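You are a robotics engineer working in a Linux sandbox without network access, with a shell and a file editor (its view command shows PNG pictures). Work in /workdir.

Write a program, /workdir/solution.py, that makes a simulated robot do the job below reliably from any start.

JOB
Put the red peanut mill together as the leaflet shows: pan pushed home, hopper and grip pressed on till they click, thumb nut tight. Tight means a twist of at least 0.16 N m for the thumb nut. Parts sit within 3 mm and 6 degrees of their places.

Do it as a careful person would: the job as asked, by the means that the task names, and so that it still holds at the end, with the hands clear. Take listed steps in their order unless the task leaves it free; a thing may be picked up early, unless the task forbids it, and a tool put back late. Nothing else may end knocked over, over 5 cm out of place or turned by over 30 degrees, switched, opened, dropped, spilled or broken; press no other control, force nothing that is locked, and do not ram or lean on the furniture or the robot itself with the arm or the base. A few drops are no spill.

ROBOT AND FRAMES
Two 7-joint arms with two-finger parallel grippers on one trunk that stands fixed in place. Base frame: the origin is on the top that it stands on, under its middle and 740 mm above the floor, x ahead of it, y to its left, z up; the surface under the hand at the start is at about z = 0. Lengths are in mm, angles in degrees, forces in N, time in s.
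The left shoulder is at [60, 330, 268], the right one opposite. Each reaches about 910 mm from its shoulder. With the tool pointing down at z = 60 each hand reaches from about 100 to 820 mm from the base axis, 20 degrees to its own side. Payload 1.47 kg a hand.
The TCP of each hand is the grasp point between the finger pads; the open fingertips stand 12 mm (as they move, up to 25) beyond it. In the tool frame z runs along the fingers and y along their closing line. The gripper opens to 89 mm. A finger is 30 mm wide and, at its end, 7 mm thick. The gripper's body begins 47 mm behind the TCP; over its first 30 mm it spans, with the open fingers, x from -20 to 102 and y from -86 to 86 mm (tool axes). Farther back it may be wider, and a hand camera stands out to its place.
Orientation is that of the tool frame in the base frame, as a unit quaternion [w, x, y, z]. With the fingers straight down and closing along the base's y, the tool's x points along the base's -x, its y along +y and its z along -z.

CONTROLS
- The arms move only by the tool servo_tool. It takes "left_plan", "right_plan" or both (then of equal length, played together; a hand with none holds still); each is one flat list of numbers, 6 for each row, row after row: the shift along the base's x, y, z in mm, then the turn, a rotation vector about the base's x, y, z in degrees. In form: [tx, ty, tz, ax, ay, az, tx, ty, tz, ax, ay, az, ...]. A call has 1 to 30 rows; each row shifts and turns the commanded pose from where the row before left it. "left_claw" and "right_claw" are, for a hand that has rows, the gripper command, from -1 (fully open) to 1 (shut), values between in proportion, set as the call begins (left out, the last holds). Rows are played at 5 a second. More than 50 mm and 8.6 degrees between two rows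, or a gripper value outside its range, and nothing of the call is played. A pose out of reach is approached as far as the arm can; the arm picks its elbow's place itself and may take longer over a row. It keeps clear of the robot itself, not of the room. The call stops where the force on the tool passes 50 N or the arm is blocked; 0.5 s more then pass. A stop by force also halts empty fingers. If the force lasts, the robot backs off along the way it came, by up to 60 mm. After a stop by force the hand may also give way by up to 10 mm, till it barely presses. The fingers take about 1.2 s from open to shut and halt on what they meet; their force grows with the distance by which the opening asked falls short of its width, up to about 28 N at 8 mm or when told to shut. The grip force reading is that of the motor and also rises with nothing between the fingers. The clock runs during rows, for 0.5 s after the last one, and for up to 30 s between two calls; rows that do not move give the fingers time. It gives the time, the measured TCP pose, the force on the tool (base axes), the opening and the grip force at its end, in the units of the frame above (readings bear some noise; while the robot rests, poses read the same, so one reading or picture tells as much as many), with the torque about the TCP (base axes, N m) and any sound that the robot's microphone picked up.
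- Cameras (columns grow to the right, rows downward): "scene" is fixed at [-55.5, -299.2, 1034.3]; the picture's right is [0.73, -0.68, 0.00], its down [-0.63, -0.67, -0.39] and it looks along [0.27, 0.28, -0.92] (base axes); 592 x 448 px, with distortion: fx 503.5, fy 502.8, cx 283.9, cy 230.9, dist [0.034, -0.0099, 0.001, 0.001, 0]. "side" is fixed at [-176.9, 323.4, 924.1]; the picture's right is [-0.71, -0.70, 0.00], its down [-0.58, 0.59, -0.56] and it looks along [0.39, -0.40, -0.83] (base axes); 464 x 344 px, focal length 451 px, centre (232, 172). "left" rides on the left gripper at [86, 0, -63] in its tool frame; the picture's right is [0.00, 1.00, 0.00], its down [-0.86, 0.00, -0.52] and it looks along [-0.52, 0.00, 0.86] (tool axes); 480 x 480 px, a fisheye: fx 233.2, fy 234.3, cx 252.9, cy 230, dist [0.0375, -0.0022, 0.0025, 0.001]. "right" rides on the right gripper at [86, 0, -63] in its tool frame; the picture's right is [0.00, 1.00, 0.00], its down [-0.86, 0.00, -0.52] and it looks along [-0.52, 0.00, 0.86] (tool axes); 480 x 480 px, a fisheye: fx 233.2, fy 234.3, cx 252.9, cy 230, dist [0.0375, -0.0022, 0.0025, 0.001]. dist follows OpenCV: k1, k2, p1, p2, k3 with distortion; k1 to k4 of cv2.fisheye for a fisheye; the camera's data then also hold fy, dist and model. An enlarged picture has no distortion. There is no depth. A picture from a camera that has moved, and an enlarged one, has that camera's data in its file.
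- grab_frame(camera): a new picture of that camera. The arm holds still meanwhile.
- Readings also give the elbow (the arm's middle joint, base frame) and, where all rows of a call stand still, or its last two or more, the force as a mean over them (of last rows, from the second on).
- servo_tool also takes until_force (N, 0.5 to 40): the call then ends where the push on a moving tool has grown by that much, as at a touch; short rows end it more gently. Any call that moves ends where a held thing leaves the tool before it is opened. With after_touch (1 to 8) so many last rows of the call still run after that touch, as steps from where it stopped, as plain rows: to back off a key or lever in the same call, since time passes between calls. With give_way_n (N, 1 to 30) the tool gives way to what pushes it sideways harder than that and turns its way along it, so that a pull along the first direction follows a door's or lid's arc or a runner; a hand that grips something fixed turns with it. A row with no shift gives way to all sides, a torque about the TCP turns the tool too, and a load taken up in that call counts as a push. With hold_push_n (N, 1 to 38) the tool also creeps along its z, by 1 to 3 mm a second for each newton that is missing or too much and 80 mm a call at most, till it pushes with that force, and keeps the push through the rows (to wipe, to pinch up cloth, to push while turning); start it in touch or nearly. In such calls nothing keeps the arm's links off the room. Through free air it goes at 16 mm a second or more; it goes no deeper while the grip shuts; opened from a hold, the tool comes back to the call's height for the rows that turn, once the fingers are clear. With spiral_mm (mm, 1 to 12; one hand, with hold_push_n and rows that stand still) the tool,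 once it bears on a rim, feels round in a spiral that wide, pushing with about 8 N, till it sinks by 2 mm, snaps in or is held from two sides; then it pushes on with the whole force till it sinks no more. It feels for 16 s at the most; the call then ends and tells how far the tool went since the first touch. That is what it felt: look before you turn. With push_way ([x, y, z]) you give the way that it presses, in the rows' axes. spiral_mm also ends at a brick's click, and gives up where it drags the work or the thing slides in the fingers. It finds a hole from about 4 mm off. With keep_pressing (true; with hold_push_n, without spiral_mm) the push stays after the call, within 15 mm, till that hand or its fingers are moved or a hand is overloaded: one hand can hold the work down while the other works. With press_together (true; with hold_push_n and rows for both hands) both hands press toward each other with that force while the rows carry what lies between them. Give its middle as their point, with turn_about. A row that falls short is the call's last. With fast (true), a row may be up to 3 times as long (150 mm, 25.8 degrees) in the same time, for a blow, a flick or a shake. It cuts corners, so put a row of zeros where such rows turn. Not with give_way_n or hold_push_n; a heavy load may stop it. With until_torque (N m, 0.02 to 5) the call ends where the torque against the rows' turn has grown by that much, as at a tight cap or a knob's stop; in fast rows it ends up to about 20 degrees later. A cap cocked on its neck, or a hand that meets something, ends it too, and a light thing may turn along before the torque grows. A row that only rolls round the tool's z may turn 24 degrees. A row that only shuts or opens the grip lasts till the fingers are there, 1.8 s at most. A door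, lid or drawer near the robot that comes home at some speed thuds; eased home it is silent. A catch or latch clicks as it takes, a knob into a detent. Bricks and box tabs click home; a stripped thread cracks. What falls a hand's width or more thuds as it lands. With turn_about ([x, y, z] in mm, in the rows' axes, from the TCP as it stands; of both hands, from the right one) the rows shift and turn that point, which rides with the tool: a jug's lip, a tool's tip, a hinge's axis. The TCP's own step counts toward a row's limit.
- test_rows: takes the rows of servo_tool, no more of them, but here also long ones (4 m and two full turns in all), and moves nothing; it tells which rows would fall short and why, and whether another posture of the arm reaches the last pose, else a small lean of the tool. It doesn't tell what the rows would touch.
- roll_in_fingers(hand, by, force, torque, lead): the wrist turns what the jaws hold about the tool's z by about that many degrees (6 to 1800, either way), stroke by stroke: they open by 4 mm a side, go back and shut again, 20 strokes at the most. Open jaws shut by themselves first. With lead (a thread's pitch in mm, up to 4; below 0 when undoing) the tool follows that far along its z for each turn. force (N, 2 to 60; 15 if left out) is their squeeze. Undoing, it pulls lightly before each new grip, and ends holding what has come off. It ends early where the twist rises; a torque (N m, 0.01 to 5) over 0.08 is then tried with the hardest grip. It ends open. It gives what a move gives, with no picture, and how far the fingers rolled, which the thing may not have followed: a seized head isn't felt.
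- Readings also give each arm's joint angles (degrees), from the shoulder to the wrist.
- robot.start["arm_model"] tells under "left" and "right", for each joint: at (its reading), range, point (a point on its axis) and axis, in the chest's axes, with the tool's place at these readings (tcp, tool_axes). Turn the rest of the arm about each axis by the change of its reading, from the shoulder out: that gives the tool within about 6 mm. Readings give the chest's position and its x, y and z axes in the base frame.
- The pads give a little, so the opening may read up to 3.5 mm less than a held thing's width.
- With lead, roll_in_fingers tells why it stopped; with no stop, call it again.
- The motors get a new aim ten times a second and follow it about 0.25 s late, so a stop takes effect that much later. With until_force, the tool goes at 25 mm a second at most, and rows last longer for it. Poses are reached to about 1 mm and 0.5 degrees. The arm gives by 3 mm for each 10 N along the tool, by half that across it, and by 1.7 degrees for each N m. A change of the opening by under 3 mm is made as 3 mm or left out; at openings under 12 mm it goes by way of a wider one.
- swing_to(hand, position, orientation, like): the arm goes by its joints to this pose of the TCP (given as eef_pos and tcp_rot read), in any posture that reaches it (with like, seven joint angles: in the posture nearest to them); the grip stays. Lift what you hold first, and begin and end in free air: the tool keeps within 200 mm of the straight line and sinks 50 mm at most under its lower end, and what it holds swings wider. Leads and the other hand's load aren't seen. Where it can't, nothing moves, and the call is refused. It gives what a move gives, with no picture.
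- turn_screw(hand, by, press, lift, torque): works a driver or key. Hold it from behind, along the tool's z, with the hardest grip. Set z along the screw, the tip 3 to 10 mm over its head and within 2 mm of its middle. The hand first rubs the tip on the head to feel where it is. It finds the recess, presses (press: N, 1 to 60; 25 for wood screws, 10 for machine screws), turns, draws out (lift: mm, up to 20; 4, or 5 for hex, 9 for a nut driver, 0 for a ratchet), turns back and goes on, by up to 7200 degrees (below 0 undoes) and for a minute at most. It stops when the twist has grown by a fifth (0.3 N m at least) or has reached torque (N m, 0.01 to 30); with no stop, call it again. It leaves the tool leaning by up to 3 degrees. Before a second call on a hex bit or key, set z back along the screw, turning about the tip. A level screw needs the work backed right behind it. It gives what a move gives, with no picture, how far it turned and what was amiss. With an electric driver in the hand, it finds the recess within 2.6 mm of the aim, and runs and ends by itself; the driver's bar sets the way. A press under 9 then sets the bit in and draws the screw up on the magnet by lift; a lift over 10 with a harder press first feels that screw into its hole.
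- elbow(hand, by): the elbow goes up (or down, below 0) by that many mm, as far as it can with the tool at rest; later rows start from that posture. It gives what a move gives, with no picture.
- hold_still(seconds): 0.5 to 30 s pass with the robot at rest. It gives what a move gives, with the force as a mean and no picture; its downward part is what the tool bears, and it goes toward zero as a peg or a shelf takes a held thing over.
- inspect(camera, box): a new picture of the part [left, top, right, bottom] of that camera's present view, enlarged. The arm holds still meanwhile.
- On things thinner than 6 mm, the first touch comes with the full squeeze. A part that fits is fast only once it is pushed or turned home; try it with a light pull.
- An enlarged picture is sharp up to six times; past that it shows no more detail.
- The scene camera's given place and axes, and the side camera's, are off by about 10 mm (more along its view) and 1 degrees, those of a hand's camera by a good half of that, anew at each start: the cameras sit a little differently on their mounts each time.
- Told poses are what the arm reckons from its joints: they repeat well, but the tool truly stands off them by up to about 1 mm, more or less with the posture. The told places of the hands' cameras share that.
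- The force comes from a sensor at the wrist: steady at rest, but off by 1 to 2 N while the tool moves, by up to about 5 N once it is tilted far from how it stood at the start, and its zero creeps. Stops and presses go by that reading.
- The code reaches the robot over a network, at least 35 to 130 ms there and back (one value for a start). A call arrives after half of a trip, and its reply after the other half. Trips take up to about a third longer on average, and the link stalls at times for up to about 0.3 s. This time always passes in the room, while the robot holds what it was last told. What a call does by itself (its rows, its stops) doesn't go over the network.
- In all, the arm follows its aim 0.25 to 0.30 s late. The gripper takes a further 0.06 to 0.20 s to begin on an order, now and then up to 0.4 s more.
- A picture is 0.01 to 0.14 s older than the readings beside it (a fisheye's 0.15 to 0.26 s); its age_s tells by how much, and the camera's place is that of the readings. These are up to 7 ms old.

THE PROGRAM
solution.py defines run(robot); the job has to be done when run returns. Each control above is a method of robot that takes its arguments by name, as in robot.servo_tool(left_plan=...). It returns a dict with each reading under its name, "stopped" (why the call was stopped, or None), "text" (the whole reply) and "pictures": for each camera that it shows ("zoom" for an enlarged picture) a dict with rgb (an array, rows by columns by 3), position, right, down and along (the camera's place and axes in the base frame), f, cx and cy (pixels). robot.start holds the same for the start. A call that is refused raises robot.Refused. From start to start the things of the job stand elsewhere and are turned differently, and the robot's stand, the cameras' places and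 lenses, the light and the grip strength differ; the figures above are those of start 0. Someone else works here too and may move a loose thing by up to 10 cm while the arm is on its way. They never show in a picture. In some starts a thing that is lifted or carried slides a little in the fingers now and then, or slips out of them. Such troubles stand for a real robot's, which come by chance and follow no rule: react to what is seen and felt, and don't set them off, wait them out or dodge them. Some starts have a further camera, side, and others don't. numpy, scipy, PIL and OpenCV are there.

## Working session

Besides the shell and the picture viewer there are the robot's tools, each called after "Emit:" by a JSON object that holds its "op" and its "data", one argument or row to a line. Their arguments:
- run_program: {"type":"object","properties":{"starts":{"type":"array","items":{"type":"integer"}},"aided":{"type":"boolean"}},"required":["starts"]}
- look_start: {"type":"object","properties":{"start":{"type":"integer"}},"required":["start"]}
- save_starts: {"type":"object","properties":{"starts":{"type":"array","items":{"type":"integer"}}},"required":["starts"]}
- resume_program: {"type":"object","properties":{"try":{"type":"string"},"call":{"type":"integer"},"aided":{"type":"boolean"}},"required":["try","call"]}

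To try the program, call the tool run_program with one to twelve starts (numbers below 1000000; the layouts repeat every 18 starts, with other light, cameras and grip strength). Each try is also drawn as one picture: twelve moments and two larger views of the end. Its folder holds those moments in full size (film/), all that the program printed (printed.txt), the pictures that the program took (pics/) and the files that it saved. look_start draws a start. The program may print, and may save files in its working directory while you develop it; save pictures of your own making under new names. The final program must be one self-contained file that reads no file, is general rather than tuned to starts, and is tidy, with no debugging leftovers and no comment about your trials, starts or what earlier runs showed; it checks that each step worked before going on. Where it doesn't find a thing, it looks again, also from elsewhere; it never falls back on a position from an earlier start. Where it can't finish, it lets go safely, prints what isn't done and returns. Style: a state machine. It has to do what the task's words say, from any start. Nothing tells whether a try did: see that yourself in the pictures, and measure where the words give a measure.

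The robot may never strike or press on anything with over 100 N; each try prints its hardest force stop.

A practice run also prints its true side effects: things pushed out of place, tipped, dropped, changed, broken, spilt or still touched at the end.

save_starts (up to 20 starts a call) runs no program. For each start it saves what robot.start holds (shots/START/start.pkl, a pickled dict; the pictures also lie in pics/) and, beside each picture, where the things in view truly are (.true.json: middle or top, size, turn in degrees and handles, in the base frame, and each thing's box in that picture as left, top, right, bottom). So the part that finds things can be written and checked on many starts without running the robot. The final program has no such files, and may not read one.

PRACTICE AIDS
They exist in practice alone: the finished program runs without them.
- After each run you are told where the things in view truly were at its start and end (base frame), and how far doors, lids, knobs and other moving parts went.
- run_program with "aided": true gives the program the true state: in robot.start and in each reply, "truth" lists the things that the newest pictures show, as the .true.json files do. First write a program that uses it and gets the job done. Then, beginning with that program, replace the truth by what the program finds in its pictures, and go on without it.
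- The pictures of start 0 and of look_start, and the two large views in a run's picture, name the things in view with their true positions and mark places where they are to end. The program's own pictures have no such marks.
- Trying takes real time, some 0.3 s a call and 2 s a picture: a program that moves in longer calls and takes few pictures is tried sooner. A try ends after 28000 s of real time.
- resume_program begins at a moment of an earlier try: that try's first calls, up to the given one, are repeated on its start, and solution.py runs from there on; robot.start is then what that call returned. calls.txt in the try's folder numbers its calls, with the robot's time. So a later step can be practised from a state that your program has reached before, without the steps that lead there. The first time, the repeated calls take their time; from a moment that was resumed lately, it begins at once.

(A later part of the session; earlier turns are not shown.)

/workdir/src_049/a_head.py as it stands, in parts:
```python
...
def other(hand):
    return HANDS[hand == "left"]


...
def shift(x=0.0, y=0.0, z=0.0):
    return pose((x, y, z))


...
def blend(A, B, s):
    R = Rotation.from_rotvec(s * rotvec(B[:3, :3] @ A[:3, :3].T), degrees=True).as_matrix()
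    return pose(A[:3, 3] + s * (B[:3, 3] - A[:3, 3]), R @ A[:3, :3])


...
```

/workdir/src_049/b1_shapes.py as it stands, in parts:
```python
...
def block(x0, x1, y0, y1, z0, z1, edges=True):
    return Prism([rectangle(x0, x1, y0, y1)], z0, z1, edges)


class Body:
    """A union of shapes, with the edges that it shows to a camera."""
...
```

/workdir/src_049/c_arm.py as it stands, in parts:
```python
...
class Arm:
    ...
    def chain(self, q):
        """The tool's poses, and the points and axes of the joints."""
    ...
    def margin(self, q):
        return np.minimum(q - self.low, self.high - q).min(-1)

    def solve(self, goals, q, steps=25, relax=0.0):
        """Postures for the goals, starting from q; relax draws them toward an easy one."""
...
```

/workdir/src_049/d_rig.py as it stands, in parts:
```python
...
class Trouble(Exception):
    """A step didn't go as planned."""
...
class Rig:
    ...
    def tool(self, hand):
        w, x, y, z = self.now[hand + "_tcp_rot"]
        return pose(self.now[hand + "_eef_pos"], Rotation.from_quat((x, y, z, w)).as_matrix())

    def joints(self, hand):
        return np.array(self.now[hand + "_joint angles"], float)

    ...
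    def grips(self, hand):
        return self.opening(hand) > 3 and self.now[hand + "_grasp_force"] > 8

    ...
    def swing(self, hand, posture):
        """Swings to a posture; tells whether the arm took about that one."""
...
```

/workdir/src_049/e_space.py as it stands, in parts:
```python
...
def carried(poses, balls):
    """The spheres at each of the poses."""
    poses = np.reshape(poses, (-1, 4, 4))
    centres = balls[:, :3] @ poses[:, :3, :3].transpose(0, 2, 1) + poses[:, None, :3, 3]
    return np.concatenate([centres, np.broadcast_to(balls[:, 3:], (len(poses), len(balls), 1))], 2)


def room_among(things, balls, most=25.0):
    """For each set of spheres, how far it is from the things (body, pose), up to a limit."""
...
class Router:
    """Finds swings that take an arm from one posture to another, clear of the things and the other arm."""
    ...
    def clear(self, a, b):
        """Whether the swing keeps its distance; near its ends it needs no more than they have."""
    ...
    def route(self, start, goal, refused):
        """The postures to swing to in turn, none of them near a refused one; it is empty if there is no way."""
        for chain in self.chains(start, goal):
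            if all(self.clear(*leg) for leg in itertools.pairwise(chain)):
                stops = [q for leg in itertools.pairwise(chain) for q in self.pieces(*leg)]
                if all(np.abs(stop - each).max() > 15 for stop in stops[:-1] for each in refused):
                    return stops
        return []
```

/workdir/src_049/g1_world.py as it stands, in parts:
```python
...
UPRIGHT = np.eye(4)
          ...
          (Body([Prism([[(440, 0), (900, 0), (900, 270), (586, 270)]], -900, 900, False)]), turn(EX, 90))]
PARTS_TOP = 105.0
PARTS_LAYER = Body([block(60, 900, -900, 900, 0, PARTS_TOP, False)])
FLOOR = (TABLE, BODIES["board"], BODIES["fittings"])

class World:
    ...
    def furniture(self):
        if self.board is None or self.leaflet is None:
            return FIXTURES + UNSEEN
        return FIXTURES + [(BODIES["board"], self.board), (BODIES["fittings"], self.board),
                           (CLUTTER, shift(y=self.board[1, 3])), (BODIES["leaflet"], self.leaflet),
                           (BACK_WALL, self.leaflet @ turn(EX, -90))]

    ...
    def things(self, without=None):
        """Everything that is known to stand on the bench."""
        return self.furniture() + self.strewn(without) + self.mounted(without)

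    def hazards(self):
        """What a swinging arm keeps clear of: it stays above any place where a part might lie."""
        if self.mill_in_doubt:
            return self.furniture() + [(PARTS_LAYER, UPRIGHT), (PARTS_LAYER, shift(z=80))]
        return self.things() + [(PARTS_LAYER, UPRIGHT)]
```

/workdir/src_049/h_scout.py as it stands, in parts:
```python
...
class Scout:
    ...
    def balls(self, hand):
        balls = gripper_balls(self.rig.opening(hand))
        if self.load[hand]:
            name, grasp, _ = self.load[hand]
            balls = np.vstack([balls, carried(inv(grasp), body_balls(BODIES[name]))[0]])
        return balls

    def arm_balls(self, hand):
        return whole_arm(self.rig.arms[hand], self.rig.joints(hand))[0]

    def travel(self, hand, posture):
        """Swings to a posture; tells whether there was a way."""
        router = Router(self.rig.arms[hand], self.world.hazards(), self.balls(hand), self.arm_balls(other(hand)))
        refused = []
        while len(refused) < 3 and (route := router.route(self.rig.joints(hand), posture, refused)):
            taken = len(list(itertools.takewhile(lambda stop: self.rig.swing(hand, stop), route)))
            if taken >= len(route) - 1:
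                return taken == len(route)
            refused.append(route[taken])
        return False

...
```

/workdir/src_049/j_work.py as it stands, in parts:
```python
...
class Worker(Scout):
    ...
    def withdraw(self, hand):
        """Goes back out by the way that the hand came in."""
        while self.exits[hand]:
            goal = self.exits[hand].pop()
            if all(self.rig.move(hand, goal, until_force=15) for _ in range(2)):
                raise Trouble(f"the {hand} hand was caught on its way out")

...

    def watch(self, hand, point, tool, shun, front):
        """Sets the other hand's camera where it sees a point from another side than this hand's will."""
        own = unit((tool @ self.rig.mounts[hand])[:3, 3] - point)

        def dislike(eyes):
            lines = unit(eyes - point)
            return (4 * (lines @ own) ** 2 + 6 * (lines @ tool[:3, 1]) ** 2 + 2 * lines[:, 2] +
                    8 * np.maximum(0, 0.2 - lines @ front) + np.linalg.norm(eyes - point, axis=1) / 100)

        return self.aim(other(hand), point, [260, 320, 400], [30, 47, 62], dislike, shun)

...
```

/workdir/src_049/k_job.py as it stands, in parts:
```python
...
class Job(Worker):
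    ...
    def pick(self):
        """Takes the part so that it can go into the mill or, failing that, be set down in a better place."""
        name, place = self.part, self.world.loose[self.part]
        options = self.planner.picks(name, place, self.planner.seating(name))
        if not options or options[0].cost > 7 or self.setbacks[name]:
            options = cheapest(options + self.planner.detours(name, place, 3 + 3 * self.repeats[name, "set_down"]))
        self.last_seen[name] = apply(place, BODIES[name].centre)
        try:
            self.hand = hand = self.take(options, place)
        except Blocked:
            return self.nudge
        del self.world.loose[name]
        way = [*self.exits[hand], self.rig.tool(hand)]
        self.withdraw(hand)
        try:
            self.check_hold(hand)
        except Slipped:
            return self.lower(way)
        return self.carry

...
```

```bash
cd /workdir && cat tools/dev.py; cat src/b2_models.py; ls runs | tail -20
```

```text
import glob,pickle,time,sys,json,inspect,os
SRC=sorted(glob.glob('/workdir/src/*.py'))
for _f in SRC: exec(compile(open(_f).read(),_f,'exec'))
np.set_printoptions(precision=2,suppress=True,linewidth=170)
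def told(p):
    u,_,v=np.linalg.svd(np.c_[p['right'],p['down'],p['along']]); return pose(p['position'],u@v)
def old_view(f,he=None):
    p=pickle.load(open(f,'rb')); C=told(p)
    x=np.load(f"/workdir/runs/004_start0/he_{p['cam'][0]}.npy") if he is None else he
    v=View(p,C@twist(np.r_[x[:3],x[3:]/300])); v.p=p; return v
def draw(view,pieces,T,others=(),size=480,off=None,im=None,col=(0,255,0),gain=1.3):
    s=size/view.rgb.shape[1]
    if im is None: im=cv2.resize((255*(view.rgb[:,:,::-1]/255.)**(1/gain)).astype(np.uint8),None,fx=s,fy=s,interpolation=cv2.INTER_CUBIC)
    rows=visible_edges(pieces,T,view,others)
    if len(rows):
      for u,v in (view.project(rows[:,:3])+.5)*s-.5: cv2.circle(im,(int(u*16),int(v*16)),12,col,-1,cv2.LINE_AA,4)
    return im
def tile(ims,cols,out='/workdir/view/a.png'):
    H=max(i.shape[0] for i in ims);W=max(i.shape[1] for i in ims)
    ims=[np.pad(i,((0,H-i.shape[0]),(0,W-i.shape[1]),(0,0))) for i in ims]
    while len(ims)%cols: ims.append(np.zeros_like(ims[0]))
    cv2.imwrite(out,np.vstack([np.hstack(ims[i:i+cols]) for i in range(0,len(ims),cols)]))
def label(im,t,y=14): cv2.putText(im,t,(3,y),0,0.45,(0,0,0),3);cv2.putText(im,t,(3,y),0,0.45,(0,255,255),1); return im
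def load_view(f):
    t=pickle.load(open(f,'rb')); return View({'rgb':t[0],'f':t[2][0],'fy':t[2][1],'cx':t[3][0],'cy':t[3][1]},t[1])
I4=np.eye(4)
NAMES={'peanut mill':'mill','catch pan':'pan','ring burr':'burr','auger':'auger','hopper cover':'cover','crank':'crank','hopper':'hopper','thumb nut':'nut','crank grip':'grip','mill leaflet':'leaflet','mill board':'board'}
def truth(s):
    return {NAMES[t['name']]:t for f in glob.glob(f'/workdir/shots/{s}/pics/000_*.true.json') for t in json.load(open(f))['things'] if t['name'] in NAMES}
def survey(s):
    f=sorted(glob.glob(f'/workdir/runs/*_start{s}/survey.pkl'))[-1]; d=pickle.load(open(f,'rb'))
    d['views']=[View({'rgb':rgb,'f':fo[0],'fy':fo[1],'cx':m[0],'cy':m[1]},T@d['mounts'][h],gripper_screens(T,88.8)) for h,T,rgb,fo,m in d['shots']]
    return d
ORDER=['pan','burr','auger','hopper','cover','crank','nut','grip']
def world_of(s):
    w=World(); w.mill_in_doubt=False; tr=truth(s); w.mill,w.board,w.leaflet,w.loose=pickle.load(open(f'/workdir/shots/{s}/world.pkl','rb'))
    for n,T in w.loose.items():
        b=BODIES[n]
        if tr[n]['tilt']==0: T=level(T,0)
        T=T.copy(); T[:3,3]+=np.array(tr[n]['centre'])-apply(T,b.centre); w.loose[n]=T
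    st=pickle.load(open(f'/workdir/shots/{s}/start.pkl','rb')); chest = pose(st["chest position"], np.array(st["chest axes"]).T)
    return w,{h:Arm(st['arm_model'][h],chest) for h in HANDS}
def describe(G):
    z=G[:3,2]; y=G[:3,1]; yaw=heading(np.cross(y,EZ)); f=turn(EZ,yaw)[:3,0]
    return f"yaw {yaw:4.0f} lean {np.degrees(np.arctan2(z@f,-z[2])):4.0f} at {np.round(G[:3,3])}"
TN={id(b):n for n,b in BODIES.items()}; TN.update({id(TABLE):'table',id(STAND):'stand',id(FOOT):'foot',id(BACK_WALL):'wall',id(CLUTTER):'clutter'})
def worst(things,poses,balls):
    poses=list(poses); r=[(min(room_among([t],carried(p,balls))[0] for p in poses),TN.get(id(t[0]),'?')) for t in things]; r.sort(); return f'{r[0][1]} {r[0][0]:.1f}'
def explain(arms,o,things,opening):
    arm=arms[o.hand]; q=[o.posture]
    for T in o.way[1:]: q.append(arm.solve(T[None],q[-1],12)[0][0])
    q=np.array(q); b=whole_arm(arm,q); r=sorted((room_among([t],b[:,3:11]).min(),TN.get(id(t[0]),'?')) for t in things)[0]
    return f"pads {worst(things,stations(o.way[None]),pad_balls(opening))}; shell {worst(things,stations(o.way[None]),shell_balls(opening))}; strain {arm.strain(q).max():.1f} links {r[1]} {r[0]:.0f} self {room_between(b[:,8:],b[:,:3]).min()+10:.0f} q {q[-1].round().astype(int).tolist()}"
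class _R:
    Refused=Exception
def job_at(run,call=None):
    f=sorted(glob.glob(f'/workdir/runs/{run}/ck_*.pkl')); f=f[-1] if call is None else f'/workdir/runs/{run}/ck_{call:04d}.pkl'
    c=pickle.load(open(f,'rb')); r=_R(); r.start=c['start']; job=Job(r)
    job.world.mill_in_doubt=False; job.rig.now=c['now']; job.rig.mounts,job.rig.aims=c['rig']; job.world.__dict__.update(c['world']); job.__dict__.update(c['job'])
    job.load={h:Grasp(*g) if g else None for h,g in job.load.items()}
    return job

# ---------------------------------------------------------------- the mill, its parts and its surroundings
# A part's origin is on its underside, on its axis. The mill's front is its -y.

BOARD_TOP = 8.0
ROD_TOP = 164.5
CRANK_THROW = 75.0


def mill_body():
    plate = np.vstack([arc(14, a, a + 90, c) for a, c in
                       ((0, (48, 41)), (90, (-48, 41)), (180, (-48, -81)), (270, (48, -81)))])
    wall = np.array([(27.3, 36), (27.3, -33), (30.3, -40), (39, -40), (39, 43)])
    outlets = [arc(4.5, centre=c, count=20) for c in arc(14.5, count=4)]
    socket = np.vstack([arc(33, 10.1, 169.9, count=20), arc(26.1, 167.2, 12.8, count=20)])
    return Body([Prism([plate], 0, 10), Prism([np.vstack([wall, wall[::-1] * (-1, 1)])], 10, 54),
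                 Prism([rectangle(-39, 39, -40, 43)] + outlets, 54, 62),
                 Prism([socket], 62, 74), Prism([-socket], 62, 74),
                 Lathe([(0, 62), (3, 62), (3, ROD_TOP - 1), (2, ROD_TOP), (0, ROD_TOP)])], 2.5)


def pan_body():
    outer = [(-26, 0), (26, 0), (26, 72), (23, 75), (-23, 75), (-26, 72)]
    return Body([Prism([outer, rectangle(-23.1, 23.1, 3, 71)], 4, 36), Prism([outer], 0, 4),
                 block(-7, 7, -30, 0, 9, 35)], 2.0)


def auger_body():
    return Body([Lathe([(3.3, 0), (16.2, 0), (17.2, 1), (17.2, 4), (9.4, 24), (9.4, 81.3), (3.3, 81.3)]),
                 Lathe([(3.3, 81), (6.6, 81), (6.6, 91), (3.3, 91)], edges=False),
                 Lathe([(4, 28), (15.3, 28), (15.3, 55), (4, 55)], edges=False)])


def crank_body():
    outline = np.vstack([arc(14.5, 28.9, 331.1, count=30), arc(11, -140.5, 140.5, (CRANK_THROW, 0), count=28)])
    return Body([Prism([outline, rectangle(-6.8, 6.8, -6.8, 6.8)], 0, 10),
                 Lathe([(0, 10), (4, 10), (4, 24.8), (2.8, 26), (0, 26)], (CRANK_THROW, 0))])


RING = Body([Lathe([(18, 0), (24.5, 0), (25.5, 1), (25.5, 22.8), (24.3, 24), (21.4, 24)])])
LUGS = Body([block(25.3, 33.6, -5, 5, 0, 11.2), block(-33.6, -25.3, -5, 5, 0, 11.2)], 1.0)

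BODIES = {
    "mill": mill_body(),
    "pan": pan_body(),
    "burr": Body(RING.shapes + [block(24, 33.6, -5, 5, 0, 11.2), block(-33.6, -24, -5, 5, 0, 11.2)]),
    "auger": auger_body(),
    "hopper": Body([Lathe([(25.9, 0), (29.5, 0), (29.5, 56), (25.9, 56)])], 2.0),
    "cover": Body([Lathe([(10, 0), (24.4, 0), (25.4, 1), (25.4, 7), (29.5, 7), (29.5, 16.5), (28, 18), (10, 18)])]),
    "crank": crank_body(),
    "nut": Body([Lathe([(3.3, 0), (9, 0), (9, 4), (13.4, 4), (13.4, 15), (3.3, 15)])], 1.0),
    "grip": Body([Lathe([(0, 17), (4.3, 17), (4.3, 0), (12, 0), (12, 18), (14.5, 24), (14.5, 30.5), (13.6, 33.2),
                         (12, 35.2), (9.6, 36.6), (6, 38), (0, 38)])], 1.0),
    "board": Body([block(-310, 310, -140, 140, 0, BOARD_TOP)], 12.0),
    "fittings": Body([block(125, 135, 30, 80, BOARD_TOP, 16), block(175, 185, 30, 80, BOARD_TOP, 16),
                      Lathe([(0, BOARD_TOP), (2.8, BOARD_TOP), (2.8, 24), (0, 24)], (215, -70))]),
    "leaflet": Body([Prism([[(0, 0), (193, 0), (150, 263), (146, 265)]], -210, 210)], 12.0),
}

# The square at the auger's top, which takes the crank.
SQUARE = Body([block(-6.5, 6.5, -6.5, 6.5, 81.3, 89.8), block(-5.3, 5.3, -5.3, 5.3, 89, 91)], 0.6)

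# The table, the robot's stand and the feet of its arms with the room that it leaves round them, in the base frame.
TABLE = Body([block(-90, 900, -900, 900, -40, 0, False)])
STAND = Body([Lathe([(0, 0), (52, 0), (52, 50), (36, 76), (24, 100), (0, 100)]), block(-115, 80, -27, 27, 100, 121),
              Lathe([(0, 120), (20, 120), (24, 300), (45, 700), (0, 700)], (-14, 0))], 4.0)
FOOT = Body([Lathe([(0, 0), (66, 0), (66, 320), (0, 320)])], 4.0)
FEET = np.array([(60, 330, 0), (60, -330, 0)], float)

# Where each part belongs, in the mill's frame.
SEATS = {"mill": shift(), "pan": shift(0, -39, 10), "burr": shift(z=62), "auger": shift(z=62), "hopper": shift(z=74),
         "cover": shift(z=123), "crank": shift(z=143.3), "nut": shift(z=154), "grip": shift(CRANK_THROW, 0, 154)}


# ---------------------------------------------------------------- the gripper, in the tool's frame

FULL_OPENING = 88.8
FINGER = Body([block(-15.5, 15.5, 0.3, 7.5, -38, 0.3, False), block(-12, 12, 6, 13, -50, -7, False),
               block(-15, 15, 3, 45, -85, -38, False)])
PALM = Body([block(-26, 33, -56, 56, -150, -44, False)])


def fingertip(opening):
    """How far the fingertips stand beyond the TCP."""
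    return float(np.sqrt(54.7 ** 2 - (opening / 2 - 9.4) ** 2) - 30)


def gripper_screens(tool, opening):
    finger = shift(0, opening / 2, fingertip(opening))
    return [(FINGER, tool @ finger), (FINGER, tool @ turn(EZ, 180) @ finger), (PALM, tool)]

047_start88
047_start91
047_start93
047_start94
047_start95
047_start96
048_start100
048_start97
048_start98
048_start99
049_start101
049_start102
049_start103
049_start104
049_start105
049_start106
049_start107
049_start108
049_start109
grip0.npy
```

```bash
cd /workdir && cat tools/harness.py | head -120; ls runs/049_start106 | head -30; sed -n 1,30p runs/049_start106/calls.txt | cut -c1-260
```

```text
# ======== dev harness ========
import pickle,time,sys,os,glob
RESUME=None   # (try, call)
STOP_AFTER=None
np.set_printoptions(precision=1,suppress=True,linewidth=200)
_T0=time.time(); LOG=[]
def log(*a): LOG.append(' '.join(map(str,a))); open('log.txt','a').write(LOG[-1]+'\n')
_TRUTH={}; _TN={'peanut mill':'mill','catch pan':'pan','ring burr':'burr','auger':'auger','hopper cover':'cover','crank':'crank','hopper':'hopper','thumb nut':'nut','crank grip':'grip'}
class Dev:
    def __init__(s,robot): s.r=robot; s.Refused=robot.Refused; s.start=robot.start; s.n=0; s.t=0
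    def __getattr__(s,name):
        def f(**k):
            try: r=getattr(s.r,name)(**k)
            except s.Refused as e: log('   REFUSED',name,str(e)[:30],k.get('hand'),np.round(k.get('like',0)).astype(int).tolist(),'from',[np.round(_DEV[0].rig.joints(h)).astype(int).tolist() for h in HANDS]); raise
            s.n+=1; s.t=r.get('time',s.t)
            tr=r.get('truth')
            for t in (tr.get('things',[]) if isinstance(tr,dict) else tr or []):
                if t['name'] in _TN: _TRUTH[_TN[t['name']]]=(t['centre'],'tilt',t['tilt'],'yaw',t['yaw'],'at',s.n)
            extra=[l for l in r['text'].split('\n') if not l.startswith(('left','right','chest','time','truth','head pan','stops so far'))]
            extra+=[l[6:] for l in r['text'].split('\n') if 'out of reach' in l or 'fall short' in l]; extra=[e for e in extra if 'every row is in reach' not in e]
            h=k.get('hand') or ('left' if 'left_plan' in k else 'right')
            if name=='servo_tool' and (extra or k.get(h+'_claw')==1):
                log('   >',s.n,h[0],[e.replace('the force on the tool changed by as much as was asked','touch').split(';')[0][:110] for e in extra] or '','p',r[h+'_eef_pos'],'F',r[h+'_force'],'w',r[h+'_width'])
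            elif extra and name not in('grab_frame','inspect'): log('   >',s.n,name,[e[:110] for e in extra])
            if name=='swing_to':
                d=np.abs(np.array(r[k['hand']+'_joint angles'])-k['like']).max()
                if d>12: log('   POSTURE OFF',s.n,np.round(k['like']),r[k['hand']+'_joint angles'])
            return r
        return f
_NAMES={id(b):n for n,b in BODIES.items()}; _NAMES[id(SQUARE)]='square'
_DEV=[None]; _CNT=Counter()
def overlay(tag,fit):
    pieces,views,others,guess=fit.args; ims=[]
    for v in views:
        s=420/v.rgb.shape[1]; im=cv2.resize((255*(v.rgb[:,:,::-1]/255.)**0.8).astype(np.uint8),None,fx=s,fy=s,interpolation=cv2.INTER_AREA)
        sets=[(pieces,fit.pose,others,(0,255,0))]
        if _DEV[0].world.mill is not None and tag not in('examine','confirm'): sets.append((_DEV[0].world.assembly(_DEV[0].part),_DEV[0].world.mill,[(pieces[0][0],fit.pose)],(255,255,0)))
        for p,T,o,col in sets:
            rows=visible_edges(p,T,v,o,350)
            if len(rows):
                for a,b in (v.project(rows[:,:3])+.5)*s-.5: cv2.circle(im,(int(a*16),int(b*16)),10,col,-1,cv2.LINE_AA,4)
        ims.append(cv2.resize(im,(420,420)))
    n=f"{_DEV[0].rig.robot.n:04d}_{_NAMES[id(pieces[0][0])]}_{tag}"
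    if ims: cv2.imwrite(n+'.jpg',np.hstack(ims))
    pickle.dump(dict(views=[(cv2.imencode('.png',v.rgb)[1],v.camera,v.focal,v.middle,[a for b,a in v.screens]) for v in views],pose=fit.pose,guess=guess,others=[(_NAMES[id(b)],a) for b,a in others if id(b) in _NAMES]),open(n+'.pkl','wb'))
_FITS=[]
_init=Fit.__init__
def _fit(self,pieces,guess,views,spread,others=(),*a,**k):
    _init(self,pieces,guess,views,spread,others,*a,**k); self.args=(pieces,views,list(others),guess); _FITS.append(self); del _FITS[:-40]
Fit.__init__=_fit
def _d(a,b,frame=None):
    R=np.eye(3) if frame is None else frame[:3,:3].T
    return f"{R@(a[:3,3]-b[:3,3])} {R@rotvec(a@inv(b))}"
def wrapm(cls,name,after):
    f=getattr(cls,name)
    def g(self,*a,**k):
        _FITS.clear(); r=None
        try: r=f(self,*a,**k); return r
        finally: after(self,r,*a,**k)
    g.__name__=name; setattr(cls,name,g)
def _best(body):
    fs=[f for f in _FITS if f.args[0][0][0] is body and f.args[1]]
    return max([f for f in fs if f.args[1][0] is fs[-1].args[1][0]],key=lambda f:f.evidence) if fs else None
def _anchors(): return ' '.join(f"[{f.score:.2f}/{f.points} {(apply(f.pose@inv(f.args[3]),f.pivot)-f.pivot)}]" for f in _FITS if f.args[0][0][0] is BODIES['mill'])
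def _report(tag,body,self):
    f=_best(body)
    if f: log(f"   {tag} {self.rig.robot.n} {_NAMES[id(body)]} {np.round(f.scores,2).tolist()} w{f.weakest:.2f} n{f.points}",_d(f.pose,self.seat() if tag=='verify' else f.args[3],self.world.mill) if tag!='examine' else f"{apply(f.pose,body.centre)} tilt {angle(f.pose[:3,2],EZ):.0f} yaw {heading(f.pose[:3,0]):.0f}",_anchors()); overlay(tag,f)
wrapm(Scout,'examine',lambda s,r,n,*g:(_report('examine',BODIES[n],s),_TRUTH and log('      ->',r,'truth',_TRUTH.get(n))))
wrapm(Worker,'confirm',lambda s,r,h,n,p:_report('confirm',BODIES[n],s))
wrapm(Worker,'measure',lambda s,r,*a:_report('measure',BODIES[s.part],s))
wrapm(Job,'fit_in_mill',lambda s,r,*a:_report('verify',BODIES[s.part],s))
wrapm(Job,'gauge',lambda s,r:(_report('gauge',SQUARE,s),log('   square',round(s.world.square,1))))
def _begun(s,o,*a,**k):
    if o:
        d=o.detail
        if isinstance(d,Grasp):
            G=d.pose; z=G[:3,2]; yaw=heading(np.cross(G[:3,1],EZ)); d=f"w{d.width:.0f} yaw {yaw:.0f} lean {np.degrees(np.arctan2(z@turn(EZ,yaw)[:3,0],-z[2])):.0f} at {G[:3,3]}"
        elif isinstance(d,np.ndarray): d=f"to {(inv(s.world.mill)@d[2])[:3,3]} tilt {angle(d[2][:3,2],EZ):.0f}"
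        log(f"   begin {o.hand} cost {o.cost:.1f} {d} q {o.posture.round().astype(int).tolist()}")
wrapm(Worker,'begin',_begun)
_ease=Worker.ease
def _e(self,hand,goals,way,limit):
    start=goals[-1] if limit<3.5 or limit==8 else goals[min(1,len(goals)-1)]
    rig=self.rig; mv=rig.move; rec=[]; f0=rig.force(hand); R=self.world.mill[:3,:3].T
    m0=np.array(rig.now[hand+'_wrist_torque'])
    def move(*a,**k):
        r=mv(*a,**k)
        d=rig.tool(hand)[:3,3]-start[:3,3]; F=rig.force(hand)-f0
        rec.append(f"{d@way:.1f}:{np.linalg.norm(np.cross(d,way)):.1f}"+(f"/F{-F@way:.0f},{np.linalg.norm(np.cross(F,way)):.0f}" if np.linalg.norm(F)>1.5 else '')); return r
    rig.move=move
    try: return _ease(self,hand,goals,way,limit)
    finally: del rig.move; log('   ease',rig.robot.n,' '.join(rec))
Worker.ease=_e
_sd=Worker.slide_down
def _s(self,hand,zero):
    rig=self.rig; mv=rig.move; rec=[]; R=self.world.mill[:3,:3].T
    if 'tilt' in FAULTS:
        a=np.random.default_rng().uniform(0,6.28); ax=np.array([np.cos(a),np.sin(a),0]); log('  ## TILT',R@ax*2.5)
        for _ in range(1): mv(hand,turn(ax,2.5,self.held(hand)[:3,3]+4*EZ)@rig.tool(hand))
    def move(*a,**k):
        r=mv(*a,**k); H=inv(self.seat())@self.held(hand); F=R@(rig.wrench(hand)-zero)[0]; t=np.array([-H[1,2],H[0,2]])*57.3
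        rec.append(f"{H[2,3]:.0f}"+(f"/F{F[2]:.0f},{np.hypot(*F[:2]):.0f}({t[0]:.1f},{t[1]:.1f})" if np.linalg.norm(F)>1.5 or r else '')+'!'*r); return r
    rig.move=move
    try: return _sd(self,hand,zero)
    finally: del rig.move; log('   slide',rig.robot.n,' '.join(rec))
Worker.slide_down=_s
_sm=solve_mount
def solve_mount(s,*a):
    r=_sm(s,*a); log('   mount',len(s),[round(float(f.score),2) for _,f in s],'miss',round(r[2],2)); return r
def _anch(s,r,views,point,name,place):
    fs=[f for f in _FITS if f.args[0][0][0] is BODIES['crank']]
    if fs and name!='crank': f=fs[-1]; log(f"   crank {np.round(f.scores,2).tolist()} n{f.points}",_d(f.pose,s.world.mill@SEATS['crank'],s.world.mill))
_an=Worker.anchor
def _a2(s,*a):
    try: return _an(s,*a)
    finally: _anch(s,None,*a)
Worker.anchor=_a2
wrapm(Job,'follow_mill',lambda s,r:log('   mill',s.world.mill[:3,3],round(heading(s.world.mill[:3,0]),1),[round(float(f.score),2) for f in _FITS[-3:]]))
DROPS={}
0064_pan_examine.jpg
0064_pan_examine.pkl
0070_hopper_examine.jpg
0070_hopper_examine.pkl
0076_cover_examine.jpg
0076_cover_examine.pkl
0082_crank_examine.jpg
0082_crank_examine.pkl
0088_burr_examine.jpg
0088_burr_examine.pkl
0094_auger_examine.jpg
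0094_auger_examine.pkl
0100_nut_examine.jpg
0100_nut_examine.pkl
0106_grip_examine.jpg
0106_grip_examine.pkl
0111_pan_confirm.jpg
0111_pan_confirm.pkl
0114_pan_confirm.jpg
0114_pan_confirm.pkl
0124_pan_measure.jpg
0124_pan_measure.pkl
0129_pan_measure.jpg
0129_pan_measure.pkl
0133_pan_measure.jpg
0133_pan_measure.pkl
0153_pan_verify.jpg
0153_pan_verify.pkl
0169_pan_verify.jpg
0169_pan_verify.pkl
1 1.8 s swing_to
2 2.9 s swing_to
3 4.2 s swing_to
4 6.2 s swing_to
5 8.9 s swing_to
6 9.9 s hold_still
7 10.0 s inspect
8 13.0 s swing_to
9 14.0 s hold_still
10 14.1 s inspect
11 16.5 s swing_to
12 17.6 s hold_still
13 17.6 s inspect
14 19.9 s swing_to
15 20.9 s hold_still
16 21.0 s inspect
17 22.5 s swing_to
18 23.5 s hold_still
19 23.6 s inspect
20 25.4 s swing_to
21 26.4 s hold_still
22 26.4 s inspect
23 28.9 s swing_to
24 29.9 s hold_still
25 30.0 s inspect
26 32.2 s swing_to
27 33.3 s hold_still
28 33.3 s inspect
29 42.0 s swing_to
30 44.4 s swing_to
```

```bash
cd /workdir && grep -h -B3 "shifted in the fingers\|has slipped\|made out in" runs/03[6-9]_*/log.txt runs/04[3579]_*/log.txt | cut -c1-200 | head -90; sed -n 120,200p tools/harness.py
```

```text
   ease 302 -7.0:0.5/F5,3
   > 303 r ['stopped in row 2 (right hand): touch'] p [339.7, 39.4, 155.1] F [0.8, 1.2, -2.3] w 17.8
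   measure 306 auger [0.42, 0.29] w0.31 n220 [ 4.9 16.3 -9. ] [ 7.7 -3.1  0.3] [0.49/733 [-0.  -0.   1.7]] [0.48/851 [ 0.  -0.3  0.5]]
  PRINT auger, insert: it has shifted in the fingers
--
308 auger carry (sim 457, real 474)
   begin right cost 0.4 to [ 0.  0. 62.] tilt 0 q [70, 11, -8, 96, -15, 89, -41]
   measure 315 auger [0.47, 0.71] w0.54 n226 [  5.  -12.   -9.3] [-9.  -3.5  0.7] [0.42/1068 [-0.3  0.8  0.1]] [0.44/838 [-0.  -0.7  0.6]]
  PRINT auger, carry: it has shifted in the fingers
--
354 hopper carry (sim 619, real 701)
   begin right cost 0.2 to [ 0.  0. 74.] tilt 0 q [63, -20, -6, 133, -2, 67, 0]
   measure 360 hopper [0.63, 0.61] w0.60 n530 [  0.4   0.  -10.1] [ 0.7 -0.3  0. ] [0.42/767 [ 0.7 -0.4  0.5]] [0.46/704 [-1.2 -0.7  0.4]]
  PRINT hopper, carry: it has shifted in the fingers
--
   begin right cost 2.5 to [ 75.5  -2.8 150.8] tilt 3 q [9, 6, -13, 149, 63, 106, 20]
   crank [0.53, 0.64] n473 [-0.1 -0.2  0.6] [-0.2  2.8 -2. ]
   measure 637 grip [0.37, 0.43] w0.27 n325 [ 4.   0.5 -0.7] [-1.7 -3.7 -1. ] [0.56/617 [ 0.9 -2.  -1.1]] [0.50/1146 [0.3 0.2 0.2]]
  PRINT grip, carry: it has shifted in the fingers
--
268 auger carry (sim 480, real 540)
   begin right cost 1.7 to [ 0.  0. 62.] tilt 0 q [34, 12, -4, 109, 52, 94, -129]
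   measure 275 auger [0.32, 0.51] w0.39 n197 [ -8.5 -16.2   0.5] [-11.3   6.    0.2] [0.50/356 [ 1.6 -1.3  0.1]] [0.48/1058 [-1.  -0.2  0.2]]
  PRINT auger, carry: it has shifted in the fingers
--
361 crank carry (sim 592, real 669)
   begin right cost 0.4 to [  0.    0.  143.3] tilt 0 q [39, -13, -13, 133, 23, 78, 49]
   measure 369 crank [0.58, 0.54] w0.49 n565 [ 0.2 -1.4 -0.8] [-7.3 -1.6  3.1] [0.51/863 [1.6 0.  1. ]] [0.47/1095 [-0.4  0.1  0.4]]
  PRINT crank, carry: it has shifted in the fingers
--
   begin left cost 0.1 to [  0.   0. 163.] tilt 0 q [51, -19, -8, 137, -3, 61, 3]
   crank [0.59, 0.65] n654 [-0.4 -0.1  0.3] [ 0.1  3.8 -0.9]
   measure 439 nut [0.64, 0.57] w0.45 n326 [ 0.1  0.5 -9. ] [-1.2  0.4  0. ] [0.54/1145 [ 0.  -0.7  0.8]] [0.56/1293 [-0.7 -1.  -0.1]]
  PRINT nut, carry: it has shifted in the fingers
--
237 burr carry (sim 348, real 533)
   begin right cost 1.7 to [ 0.  0. 62.] tilt 0 q [41, -16, -14, 141, 46, 66, 63]
   measure 245 burr [0.43, 0.48] w0.28 n742 [ 0.1  0.6 -6.1] [ 0.8 -1.2  0.5] [0.53/514 [ 1.  -0.9 -0.5]] [0.57/559 [ 1.2 -0.4 -0.2]]
  PRINT burr, carry: it has shifted in the fingers
--
326 auger set_down (sim 568, real 793)
   begin right cost 8.4 to [267.8 141.4   4.2] tilt 15 q [-18, 35, 3, 101, 38, 126, -153]
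   measure 333 auger [0.35, 0.52] w0.37 n253 [-12.8 -13.6  -1.7] [-9.3  8.7 -0. ] 
  PRINT auger, set_down: it has shifted in the fingers
--
   POSTURE OFF 266 [ 30.   2. -10. 118.  30. 113.  30.] [17.0, 2.3, 3.6, 117.9, 29.8, 112.4, 30.2]
   begin right cost 1.1 to [ 0.  0. 62.] tilt 0 q [30, 2, -10, 118, 30, 113, 30]
   measure 273 auger [0.54, 0.49] w0.40 n260 [ -7.2 -24.5  16.4] [-20.9   5.2  -0.2] [0.54/655 [1.2 0.4 0.1]] [0.40/1012 [ 0.5 -0.3  0.2]]
  PRINT auger, carry: it has shifted in the fingers
--
228 auger set_down (sim 381, real 395)
   begin left cost 6.9 to [-121.8 -157.2    4.2] tilt 15 q [66, 39, -18, 99, -43, 117, 143]
   measure 234 auger [0.39] w0.32 n80 [ -0.5 -16.4   1.5] [-7.3  0.8  0.6] 
  PRINT auger, set_down: it has shifted in the fingers
--
   begin left cost 0.1 to [  0.   0. 163.] tilt 0 q [59, -11, -7, 130, -2, 61, -2]
   crank [0.54, 0.56] n658 [ 0.1 -0.   0.1] [-0.6  4.1  0.8]
   measure 630 nut [0.62, 0.58] w0.46 n319 [ 0.4  0.7 -5.3] [-0.1  0.   0. ] [0.50/1032 [0.6 0.7 1.7]] [0.53/1076 [0.6 0.  0.8]]
  PRINT nut, carry: it has shifted in the fingers
--
352 auger carry (sim 492, real 551)
   begin right cost 2.0 to [ 0.  0. 62.] tilt 0 q [47, -11, -14, 135, 63, 65, -117]
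   measure 362 auger [0.33, 0.53] w0.36 n254 [ 20.3  14.5 -10.8] [  7.6 -13.3  -1.6] [0.49/383 [ 0.5 -0.1 -0.2]] [0.52/783 [ 0.2  0.2 -0.6]]
  PRINT auger, carry: it has shifted in the fingers
--
   begin left cost 0.1 to [ 75.2  -2.3 149.1] tilt 4 q [65, -9, -6, 125, -5, 67, -6]
   crank [0.46, 0.56] n469 [-0.2  0.4  0.6] [ 1.1  3.7 -2.1]
   measure 743 grip [0.56, 0.47] w0.43 n376 [ 5.1  1.7 -1.2] [  2.9 -10.1  -0.8] [0.46/760 [-0.3 -1.6  0.9]] [0.51/1132 [-1.1 -0.3  0.5]]
  PRINT grip, carry: it has shifted in the fingers
--
   measure 639 grip [0.44, 0.37] w0.32 n296 [-0.9  1.1  2.6] [ 2.8  4.4 -0.2] [0.57/441 [ 0.3 -1.   1. ]] [0.54/932 [ 0.  -0.6  0.6]]
   crank [0.67, 0.59] n167 [-0.5 -0.4  0.6] [ 0.2  3.6 -0.2]
   measure 643 grip [0.46, 0.39] w0.35 n293 [-2.1  1.   2.9] [2.7 6.9 0.4] [0.59/451 [ 0.2 -0.4  0.8]] [0.53/922 [-0.1 -0.3  0.4]]
  PRINT grip, insert: it has shifted in the fingers
--
221 auger carry (sim 368, real 463)
   begin right cost 1.7 to [  0.   0. 156.] tilt 0 q [34, 12, -4, 109, 52, 94, -129]
   measure 229 auger [0.44, 0.58] w0.48 n194 [  9.6  14.1 -13.5] [13.3 -8.2  0.4] [0.55/359 [ 0.5 -0.   0.4]] [0.48/1110 [-0.4 -1.4  0.1]]
  PRINT auger, carry: it has shifted in the fingers
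--
180 burr carry (sim 302, real 399)
   begin right cost 0.9 to [ 0.  0. 62.] tilt 0 q [48, 22, -5, 90, 11, 112, 11]
   measure 188 burr [0.64, 0.56] w0.50 n720 [ 0.2 -0.8 -6.4] [ 0.8  0.7 -2.9] [0.52/508 [ 0.3  0.  -0.1]] [0.46/743 [-0.4 -0.3 -0.9]]
  PRINT burr, carry: it has shifted in the fingers
--
401 crank carry (sim 623, real 813)
   begin right cost 0.4 to [  0.    0.  143.3] tilt 0 q [39, -12, -13, 132, 22, 79, 47]
   measure 409 crank [0.58, 0.5] w0.41 n470 [-1.3 -0.7 -1.1] [-8.  -2.3  0.5] [0.49/818 [ 2.2 -0.8  0.4]] [0.46/1014 [0.3 0.7 0.3]]
  PRINT crank, carry: it has shifted in the fingers
--
DROPS={}
def _slip(job,phase):
    q=DROPS.get(job.part); hand=job.hand
    if not q or not job.load[hand] or q[0]!=phase and not(q[0] in('tumble','throw') and phase=='lift'): return False
    kind=q.pop(0); rig=job.rig; rng=np.random.default_rng(rig.robot.n)
    if kind=='tumble':
        T=rig.tool(hand); a=max((-1,1),key=lambda s:-(T@turn(EY,50*s))[2,2]+rng.normal()*.3)*rng.uniform(30,65)
        rig.move(hand,T@turn(EY,a))
    if kind=='throw':
        T=rig.tool(hand); rig.move(hand,shift(z=rng.uniform(50,90))@T); d=unit((job.world.mill[:3,3]-T[:3,3])*(1,1,0))
        rig.step(hand,d*60,speed=150,**{hand+'_claw':1-2*min(88,job.load[hand].width+10)/FULL_OPENING})
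    log('  ## DROP',kind,job.part,apply(job.held(hand),BODIES[job.part].centre),'tilt',round(angle(job.held(hand)[:3,2],EZ)))
    rig.jaws(hand,job.load[hand].width+10); rig.call('hold_still',seconds=1); rig.jaws(hand,0); return True
def _wrapdrop():
    pick,swing,measure,line_up=Job.pick,Rig.swing,Worker.measure,Job.line_up
    def p(self):
        r=pick(self)
        if _slip(self,'lift'): self.check_hold(self.hand)
        return r
    def sw(self,hand,q):
        r=swing(self,hand,q); job=_DEV[0]
        if job.load[hand] and _slip(job,'swing'): raise Trouble('dropped')
        return r
    def m(self,*a):
        if a[-1]: _slip(self,'entry')
        return measure(self,*a)
    def l(self,*a):
        _slip(self,'gate'); return line_up(self,*a)
    p.__name__='pick'; Job.pick,Rig.swing,Job.measure,Job.line_up=p,sw,m,l
_wrapdrop()
def _over(n): return (DROPS.get(n) or [0])[0]=='over'
_land=landings
def landings(name,grasps,width):
    global MOST_FALL
    if not _over(name): return _land(name,grasps,width)
    MOST_FALL=60; a,f,c=_land(name,turned_over(name)@grasps,width); MOST_FALL=9
    return a@turned_over(name),f,c-f/2.2
_picks,_fittings,_again=Planner.picks,Planner.fittings,Job.find_again
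Planner.picks=lambda s,n,*a:[] if _over(n) else _picks(s,n,*a)
Planner.fittings=lambda s,h,g:[] if _over(g.name) else _fittings(s,h,g)
def _ag(s,place):
    if _over(s.part): DROPS[s.part].pop(0); log('  ## OVER',s.part); s.repeats[s.part,'set_down']-=1
    return _again(s,place)
Job.find_again=_ag
FAULTS=set()
def _fault(k):
    if k in FAULTS: FAULTS.discard(k); log('  ## FAULT',k); return True
def _wrapfault():
    pick,carry,bring,gauge,done,swivel,screw,insert=Job.pick,Job.carry,Job.bring,Job.gauge,Job.done,Job.swivel,Job.screw_down,Job.insert
    ready=set()
    def p(s):
        if (DROPS.get(s.part) or [0])[0]=='nudge': DROPS[s.part].pop(0); return s.nudge
        return pick(s)
    def c(s):
        if s.part==ORDER[int(sum(s.rig.robot.start['left_eef_pos'])*10)%8] and _fault('mill_any') or _fault('mill_'+s.part): s.world.mill=s.world.mill@shift(25,-20)@turn(EZ,10)
        if 'practice' in FAULTS and not _over(s.part):
            o=s.planner.fittings(s.hand,s.load[s.hand])
            if o and o[0].cost<=6+3*s.repeats[s.part,'set_down']:
                log('  ## READY',s.part); s.repeats.clear(); s.setbacks.clear()
                if not DROPS.get(s.part): ready.add(s.part)
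                return s.set_down
        return carry(s)
    def g(s): return (s.carry if any(s.load.values()) else s.pick) if 'practice' in FAULTS else gauge(s)
    def d(s,n): return (n in ready or n not in DROPS) if 'practice' in FAULTS else done(s,n)
    def sw(s,hand):
        swivel(s,hand)
        if _fault('crank'):
            T=s.rig.tool(hand); s.ease(hand,[turn(EZ,a,s.world.mill[:3,3])@T for a in(4,8,12,16)],-EZ,8); s.exits[hand]=[shift(z=55)@s.rig.tool(hand)]
    def sc(s,hand):
        if not _fault('nut'): return screw(s,hand)
        s.rig.call('roll_in_fingers',hand=hand,by=500,lead=1.0,torque=0.25,force=20); s.rig.aims[hand]=s.rig.tool(hand); s.exits[hand]=[shift(z=55)@s.rig.tool(hand)]; return False
    def ins(s):
        if _fault('quit_'+s.part): return s.give_up
        return insert(s)
    review=Job.review
    def rv(s): return None if 'practice' in FAULTS else review(s)
    for n,f in dict(pick=p,carry=c,gauge=g,done=d,swivel=sw,screw_down=sc,insert=ins,review=rv).items(): f.__name__=n; setattr(Job,n,f)
_wrapfault()
_ch=Worker.check_hold; _CH=Counter()
def _c(s,hand):
    _ch(s,hand); n=s.load[hand].name; _CH[n]+=1
```

```bash
cd /workdir && python3 - <<'E'
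import re
def sub(f,a,b):
    s=open(f).read(); assert s.count(a)==1,(f,a,s.count(a)); open(f,'w').write(s.replace(a,b))
sub('src/e_space.py','''                    return stops
        return []
''','''                    return stops
        return []

    def paced(self, chain):
        """The chain in steps so short that the hand gathers little speed."""
        steps = [chain[:1]]
        for a, b in itertools.pairwise(chain):
            tcp = self.arm.chain(np.linspace(a, b, 13))[0][:, :3, 3]
            count = max(np.linalg.norm(np.diff(tcp, axis=0), axis=1).sum() / 35, np.abs(b - a).max() / 20)
            steps.append(np.linspace(a, b, 2 + int(count))[1:])
        return np.vstack(steps)

    def lowered(self, chain):
        """The chain with the tool, between its ends, as low as there is room for."""
        levels, index = [chain], np.arange(len(chain))
        depths, sinking = np.zeros(len(chain), int), (index > 0) & (index < index[-1])
        while sinking.any():
            q, reached = self.arm.solve(shift(z=-12) @ self.arm.chain(levels[-1])[0], levels[-1], 6)
            sinking &= reached & (self.room(q) > 20) & (self.arm.margin(q) > 4)
            depths += sinking
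            levels.append(q)
        for slope in (4, 2):
            low = np.array(levels)[(depths + slope * np.abs(index - index[:, None])).min(1), index]
            if all(self.clear(*leg) for leg in itertools.pairwise(low)):
                return low
        return chain

    def gentle(self, start, stops):
        """The stops for a loaded hand: it goes slowly and low, so that a part that slips out doesn't get far."""
        return list(self.paced(self.lowered(self.paced([start, *stops]))))[1:]
''')
sub('src/g1_world.py','''PARTS_TOP = 105.0
PARTS_LAYER = Body([block(60, 900, -900, 900, 0, PARTS_TOP, False)])
''','''PARTS_LAYER = Body([block(60, 900, -900, 900, -200, 0, False)])
''')
sub('src/g1_world.py','''    def hazards(self):
        """What a swinging arm keeps clear of: it stays above any place where a part might lie."""
        if self.mill_in_doubt:
            return self.furniture() + [(PARTS_LAYER, UPRIGHT), (PARTS_LAYER, shift(z=80))]
        return self.things() + [(PARTS_LAYER, UPRIGHT)]''','''    def hazards(self, loaded=False):
        """What a swinging arm keeps clear of: it stays above any place where a part might lie.

        With a load it may go lower once the tall parts are in the mill.
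        """
        if self.mill_in_doubt:
            return self.furniture() + [(PARTS_LAYER, shift(z=185))]
        top = 105 if not loaded or "auger" not in self.seats else 73 if "cover" not in self.seats else 52
        return self.things() + [(PARTS_LAYER, shift(z=top))]''')
sub('src/h_scout.py','''        router = Router(self.rig.arms[hand], self.world.hazards(), self.balls(hand), self.arm_balls(other(hand)))
        refused = []
        while len(refused) < 3 and (route := router.route(self.rig.joints(hand), posture, refused)):
            taken = len(list(itertools.takewhile(lambda stop: self.rig.swing(hand, stop), route)))
''','''        def swing(stop):
            taken = self.rig.swing(hand, stop)
            if load and not self.rig.grips(hand):
                raise Trouble(f"the {load.name} has left the {hand} hand")
            return taken

        load, refused = self.load[hand], []
        router = Router(self.rig.arms[hand], self.world.hazards(bool(load)), self.balls(hand),
                        self.arm_balls(other(hand)))
        while len(refused) < 3 and (route := router.route(self.rig.joints(hand), posture, refused)):
            route = router.gentle(self.rig.joints(hand), route) if load and not refused else route
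            taken = len(list(itertools.takewhile(swing, route)))
''')
sub('src/j_work.py','''    def watch(self, hand, point''','''    def lift(self, hand):
        """Raises the part just taken till it is clear of whatever may lie about."""
        top, near = self.exits[hand]
        poses = np.array([blend(near, top, share) for share in np.linspace(0.1, 1, 10)])
        room = room_among(self.world.hazards(True), carried(poses, self.balls(hand)))
        self.exits[hand][0] = next(iter(poses[room > 20]), top)
        self.withdraw(hand)

    def watch(self, hand, point''')
sub('src/k_job.py','''        way = [*self.exits[hand], self.rig.tool(hand)]
        self.withdraw(hand)
''','''        way = [*self.exits[hand], self.rig.tool(hand)]
        self.lift(hand)
''')
E
grep -n "PARTS_TOP\|PARTS_LAYER" src/*.py tools/*.py; sed -n 200,260p tools/harness.py; sed -n 1,75p src/b1_shapes.py
```

```text
src/g1_world.py:12:PARTS_LAYER = Body([block(60, 900, -900, 900, -200, 0, False)])
src/g1_world.py:83:            return self.furniture() + [(PARTS_LAYER, shift(z=185))]
src/g1_world.py:85:        return self.things() + [(PARTS_LAYER, shift(z=top))]
src/h_scout.py:66:        screens = [(body, at) for body, at in things if body is not PARTS_LAYER]
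    _ch(s,hand); n=s.load[hand].name; _CH[n]+=1
    if 'slips' in FAULTS and _CH[n]==(1,3,4,6)[(int(sum(s.rig.robot.start['left_eef_pos'])*10)+ORDER.index(n))%4]: log('  ## SLIPPED',n,_CH[n]); raise Slipped('injected')
Worker.check_hold=_c
_SKIP=('rig','world','planner')
def run(robot):
    dev=Dev(robot); state=None
    if RESUME:
        c=pickle.load(open(f'/workdir/runs/{RESUME[0]}/ck_{RESUME[1]:04d}.pkl','rb')); dev.start=c['start']; dev.n=RESUME[1]
    first={k:v for k,v in dev.start.items() if k!='pictures'}; first['pictures']={h:dev.start['pictures'][h] for h in HANDS}
    job=_DEV[0]=Job(dev); state=job.survey
    if RESUME:
        job.world.mill_in_doubt=False; job.rig.now=c['now']; job.rig.mounts,job.rig.aims=c['rig']; job.world.__dict__.update(c['world']); job.__dict__.update(c['job']); state=getattr(job,c['state'])
        job.load={h:Grasp(*g) if g else None for h,g in job.load.items()}
    while state:
        j={k:v for k,v in job.__dict__.items() if k not in _SKIP}; j['load']={h:tuple(g) if g else None for h,g in job.load.items()}
        if not os.path.exists(f'ck_{dev.n:04d}.pkl'): pickle.dump(dict(start=first,now={k:v for k,v in job.rig.now.items() if k!='pictures'},rig=(job.rig.mounts,job.rig.aims),world=job.world.__dict__,job=j,state=state.__name__),open(f'ck_{dev.n:04d}.pkl','wb'))
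        if state.__name__!='choose': log(f"{dev.n} {job.part} {state.__name__} (sim {dev.t:.0f}, real {time.time()-_T0:.0f})")
        before=sum(job.setbacks.values()); state=job.advance(state)
        if sum(job.setbacks.values())>before: log('!! TROUBLE')
        if STOP_AFTER and job.done(STOP_AFTER) and state.__name__=='choose': break
    log('truth',_TRUTH); log('end',dev.n,'sim',dev.t,'real',round(time.time()-_T0),dict(job.setbacks),'mill',job.world.mill[:3,3],round(heading(job.world.mill[:3,0]),1))
_print=print
def print(*a): _print(*a); log('  PRINT',*a)

# ---------------------------------------------------------------- solid shapes

SMOOTH = np.cos(np.radians(21))


def arc(radius, start=0.0, end=360.0, centre=(0, 0), count=None):
    count = count or max(4, int(abs(end - start) / 10) + 1)
    a = np.radians(np.linspace(start, end, count, endpoint=abs(end - start) < 360))
    return np.c_[np.cos(a), np.sin(a)] * radius + centre


def rectangle(x0, x1, y0, y1):
    return np.array([(x0, y0), (x1, y0), (x1, y1), (x0, y1)], float)


def along_loop(loop, spacing):
    """Evenly spaced points of a closed polygon, and its direction there."""
    steps = np.roll(loop, -1, 0) - loop
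    ends = np.cumsum(np.linalg.norm(steps, axis=1))
    count = max(4, int(ends[-1] / spacing))
    s = (np.arange(count) + 0.5) * ends[-1] / count
    i = np.searchsorted(ends, s)
    return loop[i] + steps[i] - unit(steps[i]) * (ends[i] - s)[:, None], unit(steps[i])


def corners(loop):
    steps = unit(np.roll(loop, -1, 0) - loop)
    return loop[np.sum(steps * np.roll(steps, 1, 0), 1) < SMOOTH]


class Outline:
    """The signed distance to a flat figure: one polygon less the others."""

    def __init__(self, loops):
        self.loops = [np.asarray(loop, float) for loop in loops]
        self.low, self.high = self.loops[0].min(0) - 12, self.loops[0].max(0) + 12
        self.cell = max(0.2, (self.high - self.low).max() / 700)
        mask = np.zeros(np.ceil((self.high - self.low) / self.cell).astype(int)[::-1] + 1, np.uint8)
        for i, loop in enumerate(self.loops):
            cv2.fillPoly(mask, [np.round((loop - self.low) / self.cell * 16).astype(np.int32)], int(i == 0), shift=4)
        outside, inside = (cv2.distanceTransform(m, cv2.DIST_L2, 0) for m in (1 - mask, mask))
        self.field = (outside - inside + mask) * self.cell

    def distance(self, uv):
        near = np.clip(uv, self.low, self.high)
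        value = map_coordinates(self.field, ((near - self.low) / self.cell).T[::-1], order=1, mode="nearest")
        beyond = np.maximum(np.abs(uv - (self.low + self.high) / 2) - (self.high - self.low) / 2 + 12, 0)
        return np.where(np.any(near != uv, 1), np.maximum(value, np.hypot(*beyond.T)), value)


class Prism:
    def __init__(self, loops, bottom, top, edges=True):
        self.outline, self.bottom, self.top, self.edges = Outline(loops), bottom, top, edges
        self.box = np.r_[self.outline.low + 12, bottom], np.r_[self.outline.high - 12, top]

    def distance(self, p):
        a, b = self.outline.distance(p[:, :2]), np.maximum(self.bottom - p[:, 2], p[:, 2] - self.top)
        return np.where((a > 0) & (b > 0), np.hypot(a, b), np.maximum(a, b))

    def creases(self, spacing):
        """Rows of a point and the edge's direction."""
        heights = along_loop(np.array([(0, self.bottom), (0, self.top)], float), spacing)[0][:, 1]
        for loop in self.outline.loops:
            points, ways = along_loop(loop, spacing)
            yield from ([*p, z, *w, 0] for z in (self.bottom, self.top) for p, w in zip(points, ways))
            yield from ([*c, z, 0, 0, 1] for c in corners(loop) for z in heights[:len(heights) // 2])

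    def contours(self, eye, spacing):
        return np.zeros((0, 6))


class Lathe:
    """A counter-clockwise profile of (radius, height), spun about an upright axis."""
```

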